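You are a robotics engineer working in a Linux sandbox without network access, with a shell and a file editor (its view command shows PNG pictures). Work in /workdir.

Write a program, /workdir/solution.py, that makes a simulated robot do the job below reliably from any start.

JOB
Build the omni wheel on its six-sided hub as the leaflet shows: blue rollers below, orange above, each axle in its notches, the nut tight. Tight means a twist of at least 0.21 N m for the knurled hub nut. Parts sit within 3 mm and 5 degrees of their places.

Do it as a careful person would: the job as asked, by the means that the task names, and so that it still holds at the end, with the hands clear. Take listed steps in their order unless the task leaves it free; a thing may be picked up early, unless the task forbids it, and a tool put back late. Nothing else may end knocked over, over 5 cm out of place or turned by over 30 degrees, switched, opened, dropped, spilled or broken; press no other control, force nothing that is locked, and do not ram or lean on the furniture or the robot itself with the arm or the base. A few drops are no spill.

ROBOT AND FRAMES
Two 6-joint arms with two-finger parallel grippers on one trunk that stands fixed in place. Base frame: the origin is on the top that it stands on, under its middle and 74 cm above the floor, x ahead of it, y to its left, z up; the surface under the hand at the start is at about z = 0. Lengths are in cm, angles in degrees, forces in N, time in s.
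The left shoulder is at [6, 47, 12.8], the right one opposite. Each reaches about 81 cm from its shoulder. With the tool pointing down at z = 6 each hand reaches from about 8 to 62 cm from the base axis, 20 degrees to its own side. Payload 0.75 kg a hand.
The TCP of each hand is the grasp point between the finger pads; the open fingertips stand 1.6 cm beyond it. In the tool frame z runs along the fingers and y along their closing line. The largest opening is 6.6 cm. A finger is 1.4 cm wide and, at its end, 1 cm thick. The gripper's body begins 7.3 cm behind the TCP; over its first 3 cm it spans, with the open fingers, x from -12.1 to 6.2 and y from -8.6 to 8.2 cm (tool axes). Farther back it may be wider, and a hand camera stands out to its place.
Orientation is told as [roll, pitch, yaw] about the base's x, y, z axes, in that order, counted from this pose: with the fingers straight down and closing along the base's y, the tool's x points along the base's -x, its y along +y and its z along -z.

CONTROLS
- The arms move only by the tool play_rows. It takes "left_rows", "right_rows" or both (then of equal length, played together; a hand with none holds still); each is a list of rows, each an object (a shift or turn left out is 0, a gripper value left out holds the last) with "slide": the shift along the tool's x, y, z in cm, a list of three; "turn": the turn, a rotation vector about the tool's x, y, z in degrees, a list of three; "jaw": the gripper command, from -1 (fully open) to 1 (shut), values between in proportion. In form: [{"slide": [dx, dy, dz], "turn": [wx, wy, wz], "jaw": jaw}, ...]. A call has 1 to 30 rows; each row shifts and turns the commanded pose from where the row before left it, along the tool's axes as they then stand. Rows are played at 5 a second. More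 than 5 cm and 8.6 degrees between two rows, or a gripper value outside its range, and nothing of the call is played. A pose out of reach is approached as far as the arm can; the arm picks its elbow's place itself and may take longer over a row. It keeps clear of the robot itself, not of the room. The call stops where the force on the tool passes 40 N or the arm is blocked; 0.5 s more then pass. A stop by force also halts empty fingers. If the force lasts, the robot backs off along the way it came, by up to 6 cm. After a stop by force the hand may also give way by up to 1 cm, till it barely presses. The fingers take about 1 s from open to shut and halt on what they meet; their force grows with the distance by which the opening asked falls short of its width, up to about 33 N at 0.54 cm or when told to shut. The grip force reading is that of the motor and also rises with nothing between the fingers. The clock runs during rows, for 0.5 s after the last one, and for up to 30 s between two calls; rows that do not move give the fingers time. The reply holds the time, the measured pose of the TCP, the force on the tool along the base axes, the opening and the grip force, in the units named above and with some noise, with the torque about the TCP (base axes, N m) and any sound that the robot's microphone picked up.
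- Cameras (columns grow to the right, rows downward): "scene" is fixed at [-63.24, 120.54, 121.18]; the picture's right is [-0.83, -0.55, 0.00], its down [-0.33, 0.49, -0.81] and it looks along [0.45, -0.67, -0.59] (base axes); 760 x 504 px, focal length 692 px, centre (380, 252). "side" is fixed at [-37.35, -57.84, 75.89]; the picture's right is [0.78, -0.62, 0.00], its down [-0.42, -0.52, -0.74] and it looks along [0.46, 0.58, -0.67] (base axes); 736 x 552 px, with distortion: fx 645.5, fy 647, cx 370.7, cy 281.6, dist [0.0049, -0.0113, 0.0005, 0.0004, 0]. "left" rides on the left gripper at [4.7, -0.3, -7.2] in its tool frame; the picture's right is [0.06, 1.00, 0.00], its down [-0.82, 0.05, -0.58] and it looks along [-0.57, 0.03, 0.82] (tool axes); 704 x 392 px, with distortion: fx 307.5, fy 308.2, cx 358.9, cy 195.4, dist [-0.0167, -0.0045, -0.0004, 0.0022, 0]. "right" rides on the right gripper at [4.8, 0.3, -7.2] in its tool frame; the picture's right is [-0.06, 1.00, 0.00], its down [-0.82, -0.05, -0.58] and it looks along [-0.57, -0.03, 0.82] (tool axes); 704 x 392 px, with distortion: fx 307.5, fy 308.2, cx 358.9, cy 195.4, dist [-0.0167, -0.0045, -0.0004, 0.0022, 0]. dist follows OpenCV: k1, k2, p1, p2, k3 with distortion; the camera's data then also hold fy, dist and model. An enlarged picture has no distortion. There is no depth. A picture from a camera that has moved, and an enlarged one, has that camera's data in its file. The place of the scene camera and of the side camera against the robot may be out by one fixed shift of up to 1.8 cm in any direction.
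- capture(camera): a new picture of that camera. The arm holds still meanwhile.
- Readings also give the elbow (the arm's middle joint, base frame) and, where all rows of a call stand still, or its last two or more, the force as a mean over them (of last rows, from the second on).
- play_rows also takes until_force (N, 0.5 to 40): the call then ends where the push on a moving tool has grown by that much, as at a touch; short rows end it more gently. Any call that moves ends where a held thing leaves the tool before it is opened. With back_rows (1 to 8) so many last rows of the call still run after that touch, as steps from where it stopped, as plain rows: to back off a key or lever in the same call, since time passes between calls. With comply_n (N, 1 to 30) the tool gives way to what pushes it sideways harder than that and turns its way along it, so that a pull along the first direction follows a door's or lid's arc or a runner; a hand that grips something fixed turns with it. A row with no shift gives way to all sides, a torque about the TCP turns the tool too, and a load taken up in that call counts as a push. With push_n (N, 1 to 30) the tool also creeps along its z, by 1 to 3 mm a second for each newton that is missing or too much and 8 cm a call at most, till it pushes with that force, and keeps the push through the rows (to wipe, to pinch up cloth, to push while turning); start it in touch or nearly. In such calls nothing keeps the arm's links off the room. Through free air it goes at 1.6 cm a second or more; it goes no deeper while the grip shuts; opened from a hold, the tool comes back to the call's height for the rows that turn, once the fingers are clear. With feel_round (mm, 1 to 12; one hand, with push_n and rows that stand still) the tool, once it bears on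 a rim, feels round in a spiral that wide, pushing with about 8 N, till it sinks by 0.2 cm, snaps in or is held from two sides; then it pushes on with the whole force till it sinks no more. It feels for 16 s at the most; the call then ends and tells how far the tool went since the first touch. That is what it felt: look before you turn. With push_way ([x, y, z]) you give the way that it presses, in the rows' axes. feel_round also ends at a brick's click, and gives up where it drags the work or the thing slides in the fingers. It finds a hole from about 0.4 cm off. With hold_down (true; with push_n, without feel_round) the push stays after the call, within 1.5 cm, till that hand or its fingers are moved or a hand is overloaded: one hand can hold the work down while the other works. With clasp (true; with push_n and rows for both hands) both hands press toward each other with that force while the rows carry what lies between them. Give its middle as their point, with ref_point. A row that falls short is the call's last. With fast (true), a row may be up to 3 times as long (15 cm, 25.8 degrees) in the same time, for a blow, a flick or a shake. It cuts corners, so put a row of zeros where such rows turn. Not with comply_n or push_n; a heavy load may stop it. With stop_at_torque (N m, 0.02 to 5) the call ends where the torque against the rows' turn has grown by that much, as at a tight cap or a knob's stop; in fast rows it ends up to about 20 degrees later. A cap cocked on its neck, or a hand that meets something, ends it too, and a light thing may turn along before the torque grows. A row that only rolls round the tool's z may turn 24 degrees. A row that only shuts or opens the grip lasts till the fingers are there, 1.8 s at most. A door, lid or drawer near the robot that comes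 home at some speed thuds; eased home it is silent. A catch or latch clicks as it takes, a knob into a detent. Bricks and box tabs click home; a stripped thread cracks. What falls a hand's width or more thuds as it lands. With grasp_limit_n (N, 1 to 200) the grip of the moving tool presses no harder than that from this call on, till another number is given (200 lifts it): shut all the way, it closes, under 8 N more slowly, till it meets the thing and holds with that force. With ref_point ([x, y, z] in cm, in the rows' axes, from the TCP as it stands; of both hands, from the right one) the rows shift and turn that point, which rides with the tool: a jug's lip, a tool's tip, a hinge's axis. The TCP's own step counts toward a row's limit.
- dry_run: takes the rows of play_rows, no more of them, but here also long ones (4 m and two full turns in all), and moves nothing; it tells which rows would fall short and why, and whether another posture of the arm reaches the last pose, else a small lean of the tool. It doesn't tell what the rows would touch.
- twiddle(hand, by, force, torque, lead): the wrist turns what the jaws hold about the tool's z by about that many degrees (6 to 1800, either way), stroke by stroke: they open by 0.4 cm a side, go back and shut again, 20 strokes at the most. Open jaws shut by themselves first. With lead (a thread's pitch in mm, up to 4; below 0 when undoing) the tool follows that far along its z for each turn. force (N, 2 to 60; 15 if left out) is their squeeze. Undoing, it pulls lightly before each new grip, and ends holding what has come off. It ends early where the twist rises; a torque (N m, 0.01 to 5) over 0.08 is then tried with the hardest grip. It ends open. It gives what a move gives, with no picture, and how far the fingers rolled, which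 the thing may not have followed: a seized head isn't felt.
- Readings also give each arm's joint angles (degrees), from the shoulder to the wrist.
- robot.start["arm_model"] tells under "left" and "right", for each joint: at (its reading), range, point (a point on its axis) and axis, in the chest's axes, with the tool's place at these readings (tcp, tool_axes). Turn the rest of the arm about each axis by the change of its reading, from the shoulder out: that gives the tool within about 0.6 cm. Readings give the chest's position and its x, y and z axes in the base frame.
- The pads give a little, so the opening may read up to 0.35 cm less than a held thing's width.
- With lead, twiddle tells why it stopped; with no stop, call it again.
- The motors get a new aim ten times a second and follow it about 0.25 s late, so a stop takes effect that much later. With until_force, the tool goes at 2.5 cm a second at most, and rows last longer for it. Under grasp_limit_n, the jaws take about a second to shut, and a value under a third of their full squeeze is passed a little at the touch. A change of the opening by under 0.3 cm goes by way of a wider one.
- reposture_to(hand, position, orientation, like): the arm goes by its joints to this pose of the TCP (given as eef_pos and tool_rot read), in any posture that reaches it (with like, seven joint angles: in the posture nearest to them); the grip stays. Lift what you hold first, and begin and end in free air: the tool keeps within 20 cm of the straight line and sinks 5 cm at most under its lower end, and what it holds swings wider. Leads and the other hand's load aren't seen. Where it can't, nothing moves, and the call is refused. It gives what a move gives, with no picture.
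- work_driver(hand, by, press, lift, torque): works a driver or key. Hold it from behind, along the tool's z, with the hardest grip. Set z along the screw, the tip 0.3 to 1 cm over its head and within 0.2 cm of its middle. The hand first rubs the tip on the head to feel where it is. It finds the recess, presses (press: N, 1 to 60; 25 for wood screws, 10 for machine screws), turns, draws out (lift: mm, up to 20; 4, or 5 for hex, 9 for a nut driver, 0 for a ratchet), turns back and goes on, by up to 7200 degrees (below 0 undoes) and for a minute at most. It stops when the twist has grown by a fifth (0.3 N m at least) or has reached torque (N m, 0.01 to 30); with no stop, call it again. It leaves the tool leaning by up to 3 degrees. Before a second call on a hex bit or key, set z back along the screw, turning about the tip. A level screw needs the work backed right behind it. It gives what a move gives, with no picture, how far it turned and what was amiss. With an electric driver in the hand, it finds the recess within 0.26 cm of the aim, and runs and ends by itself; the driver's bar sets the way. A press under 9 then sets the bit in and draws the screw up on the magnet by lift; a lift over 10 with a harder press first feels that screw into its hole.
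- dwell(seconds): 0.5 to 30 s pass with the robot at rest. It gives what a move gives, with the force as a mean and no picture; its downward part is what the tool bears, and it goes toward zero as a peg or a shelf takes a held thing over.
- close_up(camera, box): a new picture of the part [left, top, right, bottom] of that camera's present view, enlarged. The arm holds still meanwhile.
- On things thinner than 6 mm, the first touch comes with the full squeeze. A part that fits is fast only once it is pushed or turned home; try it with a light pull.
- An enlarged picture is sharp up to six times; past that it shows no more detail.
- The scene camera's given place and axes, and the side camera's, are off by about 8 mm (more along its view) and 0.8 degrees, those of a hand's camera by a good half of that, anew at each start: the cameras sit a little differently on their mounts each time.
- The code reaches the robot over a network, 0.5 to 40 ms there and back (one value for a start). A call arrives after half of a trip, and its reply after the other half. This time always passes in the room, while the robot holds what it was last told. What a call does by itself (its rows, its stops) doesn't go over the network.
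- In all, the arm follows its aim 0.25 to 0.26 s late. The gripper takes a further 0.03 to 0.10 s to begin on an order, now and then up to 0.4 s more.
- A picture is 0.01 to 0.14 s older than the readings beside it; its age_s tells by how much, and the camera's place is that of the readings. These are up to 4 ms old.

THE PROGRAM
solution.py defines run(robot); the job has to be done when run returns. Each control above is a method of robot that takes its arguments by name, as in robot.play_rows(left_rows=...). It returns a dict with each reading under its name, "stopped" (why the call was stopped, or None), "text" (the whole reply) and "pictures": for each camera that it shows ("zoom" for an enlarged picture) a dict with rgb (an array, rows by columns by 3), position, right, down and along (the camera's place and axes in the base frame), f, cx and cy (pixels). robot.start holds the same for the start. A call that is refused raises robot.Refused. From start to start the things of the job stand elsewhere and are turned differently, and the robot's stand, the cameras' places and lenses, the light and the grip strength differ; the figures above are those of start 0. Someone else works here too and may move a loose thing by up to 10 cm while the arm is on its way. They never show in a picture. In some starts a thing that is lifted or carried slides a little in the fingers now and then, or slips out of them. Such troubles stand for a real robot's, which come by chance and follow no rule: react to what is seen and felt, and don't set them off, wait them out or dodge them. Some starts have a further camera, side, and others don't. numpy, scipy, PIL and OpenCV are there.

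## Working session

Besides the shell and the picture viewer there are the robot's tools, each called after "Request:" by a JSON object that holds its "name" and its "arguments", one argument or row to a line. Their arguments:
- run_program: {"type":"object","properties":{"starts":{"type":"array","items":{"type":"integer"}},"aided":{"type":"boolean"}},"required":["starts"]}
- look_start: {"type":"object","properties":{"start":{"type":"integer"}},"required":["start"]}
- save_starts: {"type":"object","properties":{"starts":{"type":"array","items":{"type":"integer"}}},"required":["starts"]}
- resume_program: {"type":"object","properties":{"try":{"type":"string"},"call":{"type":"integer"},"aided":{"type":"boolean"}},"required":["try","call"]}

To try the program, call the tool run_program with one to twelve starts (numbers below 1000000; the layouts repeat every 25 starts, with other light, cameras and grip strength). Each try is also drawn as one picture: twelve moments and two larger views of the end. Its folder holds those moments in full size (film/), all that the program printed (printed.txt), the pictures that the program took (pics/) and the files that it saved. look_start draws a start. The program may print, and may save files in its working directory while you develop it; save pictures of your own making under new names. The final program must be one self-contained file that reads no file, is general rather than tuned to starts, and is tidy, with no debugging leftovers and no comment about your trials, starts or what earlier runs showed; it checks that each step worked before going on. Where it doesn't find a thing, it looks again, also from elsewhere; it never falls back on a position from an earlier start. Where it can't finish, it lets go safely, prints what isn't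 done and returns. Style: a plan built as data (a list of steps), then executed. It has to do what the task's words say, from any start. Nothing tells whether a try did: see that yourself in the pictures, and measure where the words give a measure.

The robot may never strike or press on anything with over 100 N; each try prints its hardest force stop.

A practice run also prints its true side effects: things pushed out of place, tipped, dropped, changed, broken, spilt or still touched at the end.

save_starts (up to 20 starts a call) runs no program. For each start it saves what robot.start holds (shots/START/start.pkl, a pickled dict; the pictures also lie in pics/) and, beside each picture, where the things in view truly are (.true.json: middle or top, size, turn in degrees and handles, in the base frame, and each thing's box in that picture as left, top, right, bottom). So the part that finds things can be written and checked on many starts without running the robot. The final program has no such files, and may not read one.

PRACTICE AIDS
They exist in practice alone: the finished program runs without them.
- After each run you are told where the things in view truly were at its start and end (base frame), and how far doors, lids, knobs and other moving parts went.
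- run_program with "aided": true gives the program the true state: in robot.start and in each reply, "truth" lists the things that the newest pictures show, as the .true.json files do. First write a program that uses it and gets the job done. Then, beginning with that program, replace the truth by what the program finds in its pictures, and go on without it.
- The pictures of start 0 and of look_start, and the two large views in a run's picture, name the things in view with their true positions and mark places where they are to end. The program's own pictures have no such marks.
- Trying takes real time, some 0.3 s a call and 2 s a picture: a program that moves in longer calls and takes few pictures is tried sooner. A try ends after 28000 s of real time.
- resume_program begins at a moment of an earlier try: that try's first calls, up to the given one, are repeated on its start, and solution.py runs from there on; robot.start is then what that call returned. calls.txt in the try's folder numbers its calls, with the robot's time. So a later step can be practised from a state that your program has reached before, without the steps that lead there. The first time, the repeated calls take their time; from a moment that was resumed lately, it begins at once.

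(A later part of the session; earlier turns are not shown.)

```bash
cd /workdir; cat src/c_fit.py src/d_arm.py
```

```text
# ---------------------------------------------------------------- pictures and edge fitting

def camera_pose(picture):
    axes = np.c_[picture['right'], picture['down'], picture['along']]
    return pose(picture['position'], Rotation.from_matrix(axes).as_matrix())


class View:
    """An undistorted picture with its lens and the pose that the robot reports for its camera."""

    def __init__(self, picture):
        self.rgb = picture['rgb']
        self.f = picture['f']
        self.centre = np.array([picture['cx'], picture['cy']]) - 0.5
        self.reported = camera_pose(picture)
        self.tone = cv2.GaussianBlur(self.rgb.astype(np.float32), (0, 0), 0.9)
        self.free = np.zeros(self.rgb.shape[:2], bool)
        self.free[4:-4, 4:-4] = True

    def tinted(self):
        """The same view with light and shade played down against colour."""
        other = copy.copy(self)
        other.tone = 1.5 * self.tone - 1.3 * self.tone.mean(2, keepdims=True)
        return other

    def without(self, bodies, margin=4):
        """The same view less what convex bodies (points in the camera's frame) cover."""
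        covered = np.zeros(self.free.shape, np.uint8)
        for points in bodies:
            outline = cv2.convexHull(np.clip(self.pixels(points), -20000, 20000).astype(np.int32))
            cv2.fillConvexPoly(covered, outline, 1)
        other = copy.copy(self)
        other.free = self.free & (cv2.dilate(covered, np.ones((2 * margin + 1,) * 2)) == 0)
        return other

    def pixels(self, points):
        return self.centre + self.f * points[..., :2] / np.maximum(points[..., 2:], 0.3)

    def rays(self, pixels):
        slopes = (np.asarray(pixels, float) - self.centre) / self.f
        return np.concatenate([slopes, np.ones_like(slopes[..., :1])], -1)

    def shows(self, pixels):
        height, width = self.free.shape
        u, v = np.clip(np.round(pixels), 0, [width - 1, height - 1]).astype(int).T
        return self.free[v, u]

    def sample(self, pixels, image=None):
        pixels = pixels.astype(np.float32)
        return cv2.remap(self.tone if image is None else image, pixels[..., 0], pixels[..., 1],
                         cv2.INTER_LINEAR, borderMode=cv2.BORDER_REPLICATE)


RAY_STEPS = np.cumsum(np.minimum(0.05 * 1.15 ** np.arange(40), 0.3))


def unhidden(points, at, others):
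    """Which points of a frame at a pose in the camera are hidden by none of the (shape, pose) pairs."""
    way, clear = unit(inverse(at)[:3, 3] - points), np.ones(len(points), bool)
    for steps in np.split(RAY_STEPS, [3, 12, 24]):
        for shape, shape_at in others:
            path = (points[clear, None] + steps[:, None] * way[clear, None]).reshape(-1, 3)
            clear[clear] = ~shape.holds(carry(inverse(shape_at) @ at, path)).reshape(-1, len(steps)).any(1)
    return clear


def visible_edges(view, shape, at, others=()):
    """The edge samples of a shape at a pose in the camera's frame that nothing hides."""
    eye = inverse(at)[:3, 3]
    rows = shape.edges(eye)
    end_on = np.abs(np.sum(unit(eye - rows[:, :3]) * rows[:, 3:6], 1)) > 0.97
    rows = rows[view.shows(view.pixels(carry(at, rows[:, :3]))) & ~end_on]
    return rows[unhidden(rows[:, :3] + 0.035 * rows[:, 6:], at, [(shape, at), *others])]


def edge_lines(view, rows, at):
    """Camera-frame points of edge samples, their pixels and the edges' normals in the picture."""
    points = carry(at, rows[:, :3])
    pixels = view.pixels(points)
    along = unit(view.pixels(points + 0.01 * rows[:, 3:6] @ at[:3, :3].T) - pixels)
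    return points, pixels, np.c_[-along[:, 1], along[:, 0]]


def edge_candidates(view, pixels, normals, reach):
    """Offsets and strengths of the four clearest edges across each sample."""
    offsets = np.arange(-np.ceil(reach) - 2, np.ceil(reach) + 3)
    across = pixels[:, None] + offsets[:, None] * normals[:, None]
    aside = 1.5 * np.c_[normals[:, 1], -normals[:, 0]][:, None]
    left, middle, right = (view.sample(across + k * aside) for k in (-1, 0, 1))
    profile = (left + middle + right) / 3
    slope = np.linalg.norm(profile[:, 2:] - profile[:, :-2], axis=2) / 2
    skew = np.linalg.norm(right - left, axis=2)[:, 2:-2] / 3
    before, peak, after = slope[:, :-2], slope[:, 1:-1], slope[:, 2:]
    found = (peak > before) & (peak >= after) & (skew < 0.5 * peak + 0.5)
    where = offsets[2:-2] + 0.5 * (before - after) / np.minimum(before - 2 * peak + after, -1e-6)
    faint = 1.6 + profile[:, 2:-2].mean(2) / 70
    strength = np.where(found, peak ** 2 / (peak ** 2 + faint ** 2), 0)
    best = np.argsort(-strength, 1)[:, :4]
    return np.take_along_axis(np.where(found, where, 0), best, 1), np.take_along_axis(strength, best, 1)


def pixel_rates(view, points, normals):
    """How far each edge moves along its normal in the picture for a shift of its point."""
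    return view.f / points[:, 2:] * np.c_[normals, -np.sum(normals * points[:, :2], 1) / points[:, 2]]


def edge_weights(offsets, strengths, width):
    likely = strengths * np.exp(-0.5 * (offsets / width) ** 2)
    total = likely.sum(1)
    return (likely * offsets).sum(1) / np.maximum(total, 1e-9), total / (total + 0.25)


class Fit:
    """A shape's pose in the camera's frame, how well the picture bears it out, and how surely."""

    def __init__(self, at, score, count, information):
        self.at, self.score, self.count, self.information = at, score, count, information


def fit_shape(view, shape, guess, prior, reach=0.3, others=(), anchor=None):
    """Pull a shape onto the edges of a picture, from up to reach (cm) off; prior holds it near anchor."""
    at, anchor = guess, guess if anchor is None else anchor
    scale = view.f / max(guess[2, 3], 3.0)
    width, information, weights = max(reach * scale / 2, 1.2), np.zeros((6, 6)), np.zeros(1)
    widths = np.r_[np.geomspace(width, 1.2, 2 + int(2 * np.log2(width / 1.2))), 1.2]
    for index, width in enumerate(widths):
        if index in (0, len(widths) // 2, len(widths) - 2):
            rows = visible_edges(view, shape, at, others)
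        if len(rows) < 20:
            return Fit(guess, 0.0, 0, np.zeros((6, 6)))
        points, pixels, normals = edge_lines(view, rows, at)
        offsets, strengths = edge_candidates(view, pixels, normals, 2.5 * width)
        rates = pixel_rates(view, points, normals)
        rates = np.hstack([rates, np.radians(np.cross(points - at[:3, 3], rates))])
        step, noise = np.zeros(6), len(rows) / 40 * max(width / 2, 0.6) ** 2
        for _ in range(4):
            misses, weights = edge_weights(offsets - (rates @ step)[:, None], strengths, width)
            information = (rates * weights[:, None]).T @ rates / noise
            pull = rates.T @ (weights * misses) / noise + prior @ (gap(anchor, at) - step)
            step += np.linalg.solve(information + prior, pull)
        at = nudged(at, step)
    return Fit(at, weights.mean() / 0.8, len(rows), information)


def spread_about(axes, shifts, turns):
    """Covariance of a pose with spreads (cm, degrees) along and about the given axes."""
    both = np.kron(np.eye(2), axes)
    return both @ np.diag(np.square(np.r_[shifts, turns], dtype=float)) @ both.T


def plan_view(view, camera, height, middle, half, per_cm):
    """The picture laid flat on a level plane: edge directions (doubled angle), and the plane's corner."""
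    ticks = np.arange(-int(half * per_cm), int(half * per_cm) + 1) / per_cm
    ground = np.stack(np.broadcast_arrays(middle[0] + ticks[None], middle[1] + ticks[:, None], height), -1)
    pixels = view.pixels(carry(inverse(camera), ground))
    distance = np.linalg.norm(camera[:3, 3] - [middle[0], middle[1], height])
    smooth = cv2.GaussianBlur(view.tone, (0, 0), max(0.3, 0.4 * view.f / distance / per_cm))
    image = view.sample(pixels, smooth)
    gx, gy = (cv2.Sobel(image, cv2.CV_32F, *order) / 8 for order in ((1, 0), (0, 1)))
    field = np.stack([(gx * gx - gy * gy).sum(2), (2 * gx * gy).sum(2)], -1)
    field /= np.linalg.norm(field, axis=2, keepdims=True) + 25
    field *= view.shows(pixels.reshape(-1, 2)).reshape(pixels.shape[:2])[..., None]
    return cv2.GaussianBlur(field, (0, 0), 0.8), ground[0, 0, :2]


def match_outline(view, camera, rows, height, middle, reach, yaws, per_cm=7.0):
    """Best places (score, x, y, yaw) for level edge samples within reach of a point."""
    radius = int(np.abs(rows[:, :2]).max() * 1.1 * per_cm) + 2
    field, corner = plan_view(view, camera, height, middle, reach + radius / per_cm, per_cm)
    scores = []
    for yaw in yaws:
        turned = moved_samples(flat(yaw=yaw), rows)
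        u, v = (np.round(turned[:, :2] * per_cm).astype(int) + radius).T
        doubled = 2 * np.arctan2(turned[:, 4], turned[:, 3]) + np.pi
        template = np.zeros((2 * radius + 1, 2 * radius + 1, 2), np.float32)
        np.add.at(template, (v, u), np.c_[np.cos(doubled), np.sin(doubled)] / len(rows))
        scores.append(cv2.matchTemplate(field, template, cv2.TM_CCORR))
    scores, found = np.array(scores), []
    for _ in range(3):
        k, v, u = np.unravel_index(scores.argmax(), scores.shape)
        found.append((scores[k, v, u], *(corner + (np.array([u, v]) + radius) / per_cm), yaws[k]))
        scores[:, max(0, v - 7):v + 8, max(0, u - 7):u + 8] = -1
    return found


# ---------------------------------------------------------------- arms

class Trouble(Exception):
    """Something did not go as planned; the step may be tried again."""


JOINTS = [0, 1, 3, 4, 5, 6]
FINGERS_DOWN = np.diag([-1.0, 1.0, -1.0])
FINGERTIPS = np.array([0.38, 0.0, 1.65])
FULL_OPENING = 6.6


def pointing_down(x, y, z, yaw, pitch=0.0):
    return pose((x, y, z), turn([0, 0, yaw]) @ FINGERS_DOWN @ turn([0, pitch, 0]))


class Chain:
    """An arm's kinematics as the robot tells them."""

    def __init__(self, start, side):
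        model = start['arm_model'][side]
        chest = pose(start['chest position'], np.array(start['chest axes']).T)
        self.rest = np.array(model['at'])[JOINTS]
        self.ranges = np.array(model['range'])[JOINTS]
        self.points = carry(chest, np.array(model['point'])[JOINTS])
        self.axes = unit(np.array(model['axis'])[JOINTS]) @ chest[:3, :3].T
        self.tool = chest @ pose(model['tcp'], Rotation.from_matrix(np.array(model['tool_axes']).T).as_matrix())

    def place(self, joints):
        """The tool's pose and its rates per degree of each joint."""
        at, points, axes = np.eye(4), [], []
        for point, axis, angle in zip(self.points, self.axes, joints - self.rest):
            points.append(carry(at, point))
            axes.append(at[:3, :3] @ axis)
            spin = turn(axis * angle)
            at = at @ pose(point - spin @ point, spin)
        at = at @ self.tool
        return at, np.hstack([np.radians(np.cross(axes, at[:3, 3] - points)), axes]).T

    def solve(self, target, near):
        joints = np.array(near, float)
        at, rates = self.place(joints)
        joints[5] += wrap(yaw_of(target) - yaw_of(at)) * np.sign(rates[5, 5])
        for _ in range(40):
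            at, rates = self.place(joints)
            miss = gap(target, at)
            if np.abs(miss).max() < 1e-4:
                joints[5] = wrap(joints[5])
                return joints
            step = np.linalg.lstsq(rates, miss, rcond=None)[0]
            joints += step * min(1, 12 / np.abs(step).max())
        raise Trouble('a pose is out of reach')


class Lag:
    """Learns how far each soft joint comes to rest behind its command, from its load and last direction."""

    def __init__(self):
        self.gains = np.array([[0, 1, 0.2, 0], [0, 1, 0.3, 0.38], [0, 1, 0.2, 0.2],
                               [0, 1, 0.08, 0], [0, 1, 0.08, 0], [0, 1, 0.2, 0]])
        self.spreads = np.tile(np.diag(np.square([0.15, 0.25, 0.1, 0.1])), (6, 1, 1))

    @staticmethod
    def causes(levers, directions):
        return np.c_[np.ones(6), levers, directions, directions * np.abs(levers)]

    def expect(self, levers, directions):
        return np.sum(self.gains * self.causes(levers, directions), 1)

    def learn(self, levers, directions, lags):
        for k in np.flatnonzero(np.abs(directions) == 1):
            causes = self.causes(levers, directions)[k]
            self.spreads[k] += np.diag(np.square([0.03, 0.02, 0.01, 0.01]))
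            shared = self.spreads[k] @ causes
            gain = shared / (causes @ shared + 0.13 ** 2)
            self.gains[k] += gain * np.clip(lags[k] - self.gains[k] @ causes, -0.6, 0.6)
            self.spreads[k] -= np.outer(gain, shared)


class Hand:
    """One arm. Its poses are those of the point between the fingertips, corrected for the arm's errors."""
    # joint offsets, sag of shoulder and elbow, fingertips and camera on the tool
    ERROR_SPREADS = np.r_[1, 1, 1, 1.5, 2.5, 2.5, 1, 1, 0.15, 0.1, 0.15, 0.5, 0.4, 0.5, 0.5, 0.5, 0.5]

    def __init__(self, robot, side, slot):
        self.robot, self.side, self.slot = robot, side, slot
        self.sign = 1 if side == 'left' else -1
        self.chain, self.lag = Chain(robot.start, side), Lag()
        self.errors = np.zeros(len(self.ERROR_SPREADS))
        self.read(robot.start)
        self.command, self.aligned, self.joints_at_look = self.reading, False, self.joints
        self.calibrated, self.width = False, 0.0
        self.mount = inverse(self.reading) @ camera_pose(robot.start['pictures'][side])

    def read(self, reply):
        angles = Rotation.from_euler('xyz', reply[self.side + '_tool_rot'], degrees=True)
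        self.reading = pose(reply[self.side + '_eef_pos'], angles.as_matrix() @ FINGERS_DOWN)
        self.joints = self.chain.solve(self.reading, np.array(reply[self.side + '_joint angles'])[JOINTS])
        self.opening = reply[self.side + '_gripper_width']
        return reply

    def read_picture(self, view):
        self.reading = view.reported @ inverse(self.mount)
        self.joints = self.chain.solve(self.reading, self.joints)

    def bend(self, joints, errors):
        """What the joints' true angles have beyond their readings."""
        levers = self.chain.place(joints)[1][2]
        return errors[:6] + np.r_[0, errors[6:8] * (levers[1:3] + 0.6), 0, 0, 0]

    def true_pose(self, joints, errors):
        return self.chain.place(joints + self.bend(joints, errors))[0] @ pose(FINGERTIPS + errors[8:11])

    def true_mount(self, errors):
        return pose(-FINGERTIPS - errors[8:11]) @ nudged(self.mount, errors[11:])

    @property
    def at(self):
        return self.true_pose(self.joints, self.errors)

    @property
    def camera(self):
        return self.at @ self.true_mount(self.errors)

    @property
    def roll_axis(self):
        """Where the wrist's roll axis passes the fingertips, in their frame."""
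        return -(FINGERTIPS + self.errors[8:11]) * [1, 1, 0]

    def joints_for(self, target, near):
        bent = self.chain.solve(target @ pose(-FINGERTIPS - self.errors[8:11]), near)
        return bent - self.bend(bent - self.errors[:6], self.errors)

    def leg(self, start, end, turning, pace, angle_pace):
        """Commands along a straight line, with the yaw going round the way that the wrist can."""
        yaw = turning + wrap(yaw_of(end) - yaw_of(start) - turning)
        lean = turn_of(turn([0, 0, -yaw]) @ end[:3, :3] @ start[:3, :3].T)
        shift = end[:3, 3] - start[:3, 3]
        count = int(max(np.linalg.norm(shift) / pace, (abs(yaw) + np.linalg.norm(lean)) / angle_pace)) + 1
        return [pose(start[:3, 3] + s * shift, turn([0, 0, s * yaw]) @ turn(s * lean) @ start[:3, :3])
                for s in np.arange(1, count + 1) / count]

    def route(self, targets, paces, angle_pace=8.0, pause=False):
        """Commands through the targets, and the joints' directions on the last leg."""
        commands, joints = [self.command], self.joints
        for target, pace in zip(targets, paces):
            before, joints = joints, self.joints_for(target, joints)
            if np.any(joints < self.chain.ranges[:, 0] + 4) or np.any(joints > self.chain.ranges[:, 1] - 4):
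                raise Trouble('a joint would be at its end')
            rates = self.chain.place(joints)[1]
            directions = np.clip((joints - before) / 0.1, -1, 1)
            lags = self.lag.expect(rates[2], directions)
            if len(commands) == 1:
                present = self.chain.solve(self.command, before) - before
                short = np.abs(joints - before) < 0.8
                further = np.where(directions * (lags - present) > 0, np.abs(directions), 0)
                lags = np.where(short, present + further * (lags - present), lags)
            commands += self.leg(commands[-1], self.chain.place(joints + lags)[0],
                                 rates[5] @ (joints - before), pace, angle_pace)
            commands += commands[-1:] if pause else []
        return commands[1:], directions

    def rows(self, commands):
        """Rows that follow the commands, and the command that they leave."""
        rows, at = [], self.command
        for command in commands:
            step = inverse(at) @ command
            slide, spin = np.round(step[:3, 3], 2), np.round(turn_of(step[:3, :3]), 1)
            rows.append({'slide': slide.tolist(), 'turn': spin.tolist()})
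            at = at @ pose(slide, turn(spin))
        return rows, at

    def can_reach(self, targets):
        try:
            rows = self.rows(self.route(targets, [40.0] * len(targets), 50.0)[0])[0]
        except Trouble:
            return False
        return 'fall short' not in self.robot.dry_run(**{self.side + '_rows': rows})['text']

    def play(self, rows, **options):
        for first in range(0, len(rows), 30):
            reply = self.read(self.robot.play_rows(**{self.side + '_rows': rows[first:first + 30]}, **options))
            if reply['stopped']:
                self.command, self.aligned = self.reading, False
                raise Trouble('the arm was stopped: %s' % reply['stopped'])
        return reply

    def move(self, *targets, pace=4.0, last_pace=0.8, opening=None):
        """Go through the targets, pausing at each."""
        commands, directions = self.route(targets, [pace] * (len(targets) - 1) + [last_pace], pause=True)
        rows, self.command = self.rows(commands)
        if opening is not None:
            rows[0]['jaw'] = 1 - 2 * opening / FULL_OPENING
        self.play(rows)
        lags = self.chain.solve(self.command, self.joints) - self.joints
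        self.lag.learn(self.chain.place(self.joints)[1][2], directions, lags)

    def land(self, target, rise, sideways, height, tries=4):
        """Come down to a pose, again from above while the hand stops too far off it."""
        for attempt in range(tries):
            if attempt:
                self.move(raised(target, rise))
            self.move(target)
            miss = gap(self.at, target)
            if np.hypot(*miss[:2]) < sideways * (1 + 0.2 * attempt) and abs(miss[2]) < height:
                return True
        return False

    def open_to(self, opening):
        self.play([{'jaw': 1 - 2 * opening / FULL_OPENING}, {}])

    def align_command(self):
        """Go by the joints to where the hand is, so that the commanded pose is known exactly."""
        levers = self.chain.place(self.joints)[1][2]
        self.command = self.chain.place(self.joints + self.lag.expect(levers, np.zeros(6)))[0]
        angles = Rotation.from_matrix(self.command[:3, :3] @ FINGERS_DOWN).as_euler('xyz', degrees=True)
        self.read(self.robot.reposture_to(hand=self.side, position=self.command[:3, 3].tolist(),
                                          orientation=angles.tolist()))
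        self.aligned = True
```

```bash
cd /workdir; cat src/e_world.py src/f_sight.py
```

```text
# ---------------------------------------------------------------- what is where

TRAY_FLOOR = 0.44
SHAPES = build_shapes()


class Kind:
    """A sort of part. Its frame lies in its underside, or in a roller's middle with x along the axle."""

    def __init__(self, name, shape, colour, radius, top, period, rest):
        self.name, self.shape, self.colour = name, SHAPES[shape], colour
        self.radius, self.top, self.period, self.rest = radius, top, period, rest
        self.small, self.rolls = radius < 2, shape == 'roller'
        if not self.small:
            rows = self.shape.edges(50 * UP)
            self.outline = rows[(np.abs(rows[:, 2] - top) < 0.05) & (np.hypot(*rows[:, :2].T) > 1.2)]

    def nearest_like(self, at, other):
        """Of the poses in which the part looks the same, the one nearest to another."""
        if self.rolls:
            axle = at[:3, 0] * np.sign(at[:3, 0] @ other[:3, 0])
            across = unit(np.cross(other[:3, 2], axle))
            return pose(at[:3, 3], np.c_[axle, across, np.cross(axle, across)])
        yaw = yaw_of(inverse(at) @ other)
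        return at @ flat(yaw=yaw - wrap(yaw, self.period))


HUB = Kind('hub', 'hub', 'grey', 2.9, G['SEAT'], 60, 0.0)
LOWER = Kind('lower carrier', 'lower carrier', 'black', 5.0, G['THICK'], 60, TRAY_FLOOR)
MIDDLE = Kind('middle carrier', 'middle carrier', 'white', 5.0, G['THICK'] + G['THIN'], 60, TRAY_FLOOR)
STAR = Kind('star cover', 'star cover', 'green', 5.0, G['THIN'], 60, TRAY_FLOOR)
BLUE = Kind('blue roller', 'roller', 'blue', 1.85, G['RR'], 180, TRAY_FLOOR + G['RR'])
ORANGE = Kind('orange roller', 'roller', 'orange', 1.85, G['RR'], 180, TRAY_FLOOR + G['RR'])
NUT = Kind('hub nut', 'nut', 'red', 1.62, G['NUTH'], 20, TRAY_FLOOR)
POCKET_YAW = {LOWER: 0, MIDDLE: 30, STAR: 30}


class Thing:
    """A part at its pose in the base frame or, while a hand holds it, in that hand's frame."""

    def __init__(self, kind, at, slot):
        self.kind, self.shape, self.at, self.slot, self.holder = kind, kind.shape, at, slot, None

    @property
    def place(self):
        return self.at if self.holder is None else self.holder.at @ self.at

    def bounds(self, margin=0.0):
        """Base-frame points round the thing."""
        kind, angle = self.kind, np.radians(np.arange(0, 360, 30))
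        ring = (kind.radius + margin) * np.c_[np.cos(angle), np.sin(angle), 0 * angle]
        heights = (0, G['TOP'] if kind is HUB else kind.top)
        return carry(self.place, np.vstack([ring + heights[0] * UP, ring * (0.3 if kind is HUB else 1) + heights[1] * UP]))


class Wheel(Thing):
    """The hub with what has been put on it; its kind is that of the uppermost plate."""

    def __init__(self, at, slot):
        super().__init__(HUB, at, slot)
        self.members = [(HUB, pose())]
        self.level, self.height = 0.0, G['SEAT']

    def add(self, kind, at):
        self.members.append((kind, at))
        self.shape = Group([(SHAPES['seated roller'] if k.rolls else k.shape, at) for k, at in self.members])
        if kind in POCKET_YAW:
            self.kind, self.level, self.height = kind, at[2, 3], at[2, 3] + kind.top

    def free_notches(self):
        """Poses of the rollers that the uppermost carrier still lacks."""
        axle = flat(G['ORBIT'], 0, self.height - G['DEPTH'] + G['AX'], 90)
        seats = [flat(yaw=POCKET_YAW[self.kind] + 60 * k) @ axle for k in range(6)]
        return [seat for seat in seats if all(np.linalg.norm(seat[:3, 3] - at[:3, 3]) > 1 for _, at in self.members)]

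    def bounds(self, margin=0.0):
        return super().bounds(margin) + self.level * UP


def has_colour(tone, colour, usual):
    """Which pixels have a colour; usual is the brightness of the surroundings."""
    r, g, b = np.moveaxis(tone, -1, 0)
    blueness, redness = (b - r) / (b + r + 30), (r - g) / (r + g + 30)
    plain = (np.abs(blueness) < 0.25) & (np.abs(redness) < 0.15)
    return {'blue': blueness > 0.33,
            'orange': (blueness < -0.45) & (redness > 0.12) & (g - b > 0.2 * (r - b)),
            'red': (redness > 0.33) & (g - b < 0.2 * (r - b)),
            'green': (redness < -0.2) & (g > b),
            'black': plain & (g < 0.55 * usual),
            'white': plain & (g > 0.8 * usual),
            'grey': plain}[colour]


class Belief:
    """A Kalman filter over both arms' errors and the poses of the wheel and of the part in work."""
    WHEEL, PART, SIZE = slice(34, 40), slice(40, 46), 46

    def __init__(self, robot):
        self.hands = [Hand(robot, 'left', slice(0, 17)), Hand(robot, 'right', slice(17, 34))]
        self.things = {}
        self.covariance = np.diag(np.square(np.r_[Hand.ERROR_SPREADS, Hand.ERROR_SPREADS, np.ones(12)]))

    def adopt(self, thing, shifts, turns):
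        """Start afresh with a thing, within spreads along and about its own axes."""
        self.things[thing.slot.start] = thing
        self.covariance[thing.slot] = self.covariance[:, thing.slot] = 0
        self.loosen(thing, shifts, turns)

    def loosen(self, thing, shifts, turns):
        self.covariance[thing.slot, thing.slot] += spread_about(thing.at[:3, :3], shifts, turns)

    def allow_for_travel(self, hand):
        travel = np.abs(hand.joints - hand.joints_at_look)
        joints = np.arange(6) + hand.slot.start
        self.covariance[joints, joints] += np.array([1, 1, 1, 2, 2, 4]) * 2e-4 * np.minimum(travel, 50)
        hand.joints_at_look = hand.joints

    def seen(self, hand, thing, change):
        errors = hand.errors + change[hand.slot]
        at = thing.at if thing.slot is None else nudged(thing.at, change[thing.slot])
        if thing.holder is None:
            at = inverse(hand.true_pose(hand.joints, errors)) @ at
        return inverse(hand.true_mount(errors)) @ at

    def expect(self, hand, thing):
        """A thing's pose in the hand's camera, its rates to the state, and its covariance."""
        at, rates = self.seen(hand, thing, np.zeros(self.SIZE)), np.zeros((6, self.SIZE))
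        for k in np.r_[hand.slot, thing.slot or hand.slot.start]:
            rates[:, k] = gap(self.seen(hand, thing, 1e-3 * np.eye(self.SIZE)[k]), at) / 1e-3
        noise = (0.025, 0.12) if thing.holder is None else (0.01, 0.1)
        return at, rates, rates @ self.covariance @ rates.T + np.diag(np.repeat(np.square(noise), 3))

    def correct(self, expected, fit):
        at, rates, spread = expected
        gain = self.covariance @ rates.T @ np.linalg.inv(spread)
        change = gain @ gap(fit.at, at)
        self.covariance -= gain @ (spread - np.linalg.inv(np.linalg.inv(spread) + fit.information)) @ gain.T
        self.covariance = (self.covariance + self.covariance.T) / 2
        for hand in self.hands:
            hand.errors += change[hand.slot]
        for thing in self.things.values():
            thing.at = nudged(thing.at, change[thing.slot])


# ---------------------------------------------------------------- looking

REACHABLE = np.array([[-9.0, 36.0], [-46.0, 46.0]])
EASEL_LEAN = 0.4
SURE, ENOUGH = 0.74, 0.5
GRIPPER_CORNERS = np.array([[x, side * y, z] for side in (-1, 1) for x, y, z in [
    (-3.0, 8.7, -8.9), (2.2, 8.7, -8.9), (-12.6, 3.0, -8.9), (5.9, 1.3, -8.3), (0, 3.5, 0)]])


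class Sight(Belief):
    """Finds the parts with the hands' cameras and keeps the filter up to date."""

    def __init__(self, robot):
        super().__init__(robot)
        self.robot, self.wheel, self.easel = robot, None, None

    def picture(self, hand, points=None, fingers=False):
        """A new picture, enlarged to just hold some base-frame points."""
        lens = self.robot.start['pictures'][hand.side]
        size = np.array(lens['rgb'].shape[1::-1])
        low, high = np.zeros(2), size
        if points is not None:
            seen = carry(inverse(hand.camera), points)
            pixels = lens['f'] * seen[:, :2] / np.maximum(seen[:, 2:], 2) + [lens['cx'], lens['cy']]
            low = np.clip(pixels.min(0), 0, size * 0.75)
            high = np.clip(pixels.max(0), low + size * 0.25, size)
        box = np.r_[low, high].astype(int).tolist()
        view = View(self.robot.close_up(camera=hand.side, box=box)['pictures']['zoom'])
        hand.read_picture(view)
        self.allow_for_travel(hand)
        if fingers:
            return view
        return view.without([carry(inverse(hand.true_mount(hand.errors)), body) for body in finger_bodies(hand.opening)])

    def measure_fingers(self, hand):
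        """Learn how the camera sits against the fingers."""
        fingers = Thing(HUB, pose(), None)
        fingers.holder = hand
        view = self.picture(hand, carry(hand.at, [[1.6, -5.3, 0], [1.6, 5.3, 0], [-2, 0, -2]]), fingers=True)
        at, _, spread = expected = self.expect(hand, fingers)
        shifts = sorted(itertools.product((0, -0.55, 0.55, -1.1, 1.1), repeat=3), key=np.linalg.norm)
        for shift in shifts[:80]:
            guess = nudged(at, np.r_[shift, 0, 0, 0])
            fit = fit_shape(view, finger_edges(hand.opening), guess, np.linalg.inv(spread), 0.3, anchor=at)
            if fit.score > 0.93:
                self.correct(expected, fit)
                return True
        return False

    def colour_share(self, view, thing, at, others):
        """How much of a thing's upper face has its colour, where it would lie at a pose in the camera's frame."""
        kind, angle = thing.kind, np.radians(np.arange(0, 360, 60))
        if kind.rolls:
            points = np.array([[x, y, 0] for x in (-0.6, 0, 0.6) for y in (-0.4, 0.4)])
        else:
            angle += np.radians(POCKET_YAW.get(kind, 0) + 30)
            height = kind.top + getattr(thing, 'level', 0)
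            points = np.vstack([np.c_[r * np.cos(angle), r * np.sin(angle), 0 * angle + height]
                                for r in kind.radius * np.array([0.5, 0.65, 0.8, 0.92])])
        pixels = view.pixels(carry(at, points))
        pixels = pixels[view.shows(pixels) & unhidden(points, at, others)]
        if len(pixels) < 3:
            return 0.0
        usual = np.median(view.tone[..., 1][view.free])
        return has_colour(view.sample(pixels[None]), kind.colour, usual).mean()

    def fit(self, view, thing, guess, spread, reach, anchor=None, others=()):
        """Fit a thing's shape; the score drops where the colour is wrong."""
        fit = fit_shape(view.tinted() if thing.kind.small else view, thing.shape, guess, np.linalg.inv(spread),
                        reach, others, anchor)
        if fit.count:
            fit.score *= min(1.0, 0.4 + 1.5 * self.colour_share(view, thing, fit.at, others))
        return fit

    def blobs(self, hand, view, kind):
        """Places of small parts, by their colour."""
        mask = (has_colour(view.tone, kind.colour, 0) & view.free).astype(np.uint8)
        mask = cv2.morphologyEx(mask, cv2.MORPH_CLOSE, np.ones((3, 3)))
        for outline in cv2.findContours(mask, cv2.RETR_EXTERNAL, cv2.CHAIN_APPROX_SIMPLE)[0]:
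            cv2.drawContours(mask, [outline], 0, 1, -1)
        depth, camera, found = cv2.distanceTransform(mask, cv2.DIST_L2, 5), hand.camera, []
        grid = np.dstack(np.indices(mask.shape)[::-1])
        while depth.max() > 4 and len(found) < 20:
            peak, size = np.array(np.unravel_index(depth.argmax(), depth.shape)[::-1]), depth.max()
            near = np.linalg.norm(grid - peak, axis=2) < 1.8 * size
            ray = camera[:3, :3] @ view.rays(grid[near & (mask > 0)].mean(0))
            depth[near] = 0
            middle = 0 if kind.rolls else kind.top / 2
            for rest in [kind.rest] + ([self.wheel.height + 0.1] if self.wheel else []):
                distance = (rest + middle - camera[2, 3]) / min(ray[2], -0.2)
                place = camera[:3, 3] + distance * ray - middle * UP
                on_wheel = self.wheel and np.hypot(*(place - self.wheel.at[:3, 3])[:2]) < 5.5
                fitting = 0.5 < size * distance / view.f / (G['RR'] if kind.rolls else kind.radius) < 1.5
                if fitting and (rest == kind.rest or on_wheel):
                    found.append(pose(place, turn([0, 0, -90 * hand.sign])))
        return found

    def leads(self, hand, view, thing, middle, reach):
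        """Poses within reach of a point at which a picture suggests that a thing lies."""
        kind, level = thing.kind, getattr(thing, 'level', None)
        if kind.small:
            found = [at for at in self.blobs(hand, view, kind) if not self.is_fitted(hand, kind, at)]
        else:
            rest = kind.rest if level is None else 0.0
            matches = match_outline(view, hand.camera, kind.outline, rest + kind.top + (level or 0), middle, reach,
                                    [0] if kind is HUB else np.arange(0, 60, 3))
            found = [flat(x, y, rest, yaw) for score, x, y, yaw in matches if score > 0.6 * matches[0][0]]
        return [at for at in found if np.hypot(*(at[:2, 3] - middle[:2])) < 1.5 * reach
                and np.all((at[:2, 3] > REACHABLE[:, 0]) & (at[:2, 3] < REACHABLE[:, 1]))
                and self.easel_room(at[None, :3, 3] * [1, 1, 0]) > 0.5]

    def is_fitted(self, hand, kind, at):
        """Whether the line of sight to a place passes through such a part that is on the wheel already."""
        eye = hand.camera[:3, 3]
        places = [carry(self.wheel.at, seat[:3, 3]) for k, seat in self.wheel.members if k is kind] if self.wheel else []
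        return any(np.linalg.norm(np.cross(place - eye, unit(at[:3, 3] - eye))) < 1.7 for place in places)

    def recognise(self, hand, view, thing, leads, others=()):
        """The best fit that grows from any of the leads, in the camera's frame."""
        kind, best = thing.kind, Fit(pose(), 0.0, 0, None)
        yaws = {180: [0, 18, -18, 36, -36, 54, -54, 72, -72, 90], 20: [0, 7, -7]}.get(kind.period, [0])
        for lead in leads:
            for yaw in ([0, 20, -20] if kind is HUB else yaws):
                guess = inverse(hand.camera) @ lead @ flat(yaw=yaw)
                fit = self.fit(view, thing, guess, spread_about(guess[:3, :3], [1, 1, 1], [3, 3, 10]), 0.4, None, others)
                best = max(best, fit, key=lambda f: f.score)
                if best.score > SURE and kind is not HUB:
                    return best
        return best

    def track(self, hand, view, thing, others=(), search=0.0):
        """Update the filter from a picture of a thing; with search (cm) it may have moved that far."""
        at, _, spread = expected = self.expect(hand, thing)
        deviations = np.sqrt(np.diag(spread))
        reach = 2.5 * (deviations[:3].max() + np.radians(deviations[3:].max()) * thing.kind.radius)
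        fit = self.fit(view, thing, at, spread, np.clip(reach, 0.12, 0.45), at, others)
        if search and (fit.score < SURE or reach > 0.45):
            leads = self.leads(hand, view, thing, thing.place[:3, 3], search)
            found = self.recognise(hand, view, thing, leads, others)
            if found.score > max(fit.score + 0.03, ENOUGH):
                guess = thing.kind.nearest_like(found.at, at)
                miss = gap(guess, at)
                if miss @ np.linalg.solve(spread + np.diag(np.repeat([0.05, 1.0], 3) ** 2), miss) > 30:
                    thing.at = nudged(thing.at, np.kron(np.eye(2), hand.camera[:3, :3]) @ miss * [1, 1, 0, 0, 0, 1])
                    self.loosen(thing, [1, 1, 0.2], [0.3, 0.3, 8])
                    at, _, spread = expected = self.expect(hand, thing)
                fit = self.fit(view, thing, guess, spread, 0.15, at, others)
        if fit.score > ENOUGH:
            self.correct(expected, fit)
        return fit.score > ENOUGH

    def in_camera(self, hand, thing):
        return thing.shape, inverse(hand.camera) @ thing.place

    def measure_easel(self, hand, view):
        """Find the leaflet's lower edge: the line ahead at which the table's wood ends."""
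        across, ahead = np.meshgrid(np.arange(-11, 11, 0.25), np.arange(18, 44, 0.2))
        warmth = (view.tone[..., 0] - view.tone[..., 2]) / (view.tone[..., 0] + view.tone[..., 2] + 30)
        best = 0.03
        for yaw in range(-25, 26, 2):
            points = np.dstack([ahead - across * np.tan(np.radians(yaw)), across, 0 * ahead])
            pixels = view.pixels(carry(inverse(hand.camera), points))
            shown = view.shows(pixels.reshape(-1, 2)).reshape(ahead.shape)
            values = view.sample(pixels, warmth)
            drops = (np.clip(values[:-3] - values[3:], -0.15, 0.15) * (shown[:-3] & shown[3:])).mean(1)
            if drops.max() > best:
                best, self.easel = drops.max(), flat(ahead[drops.argmax() + 1, 0], 0, 0, yaw)
        return self.easel is not None

    def easel_room(self, points):
        """How far the nearest of some points stays in front of the leaflet."""
        if self.easel is None:
            return 99.0
        x, y, z = carry(inverse(self.easel), points).T
        return np.min(np.where(np.abs(y) < 33, EASEL_LEAN * z - x, 99.0))
```

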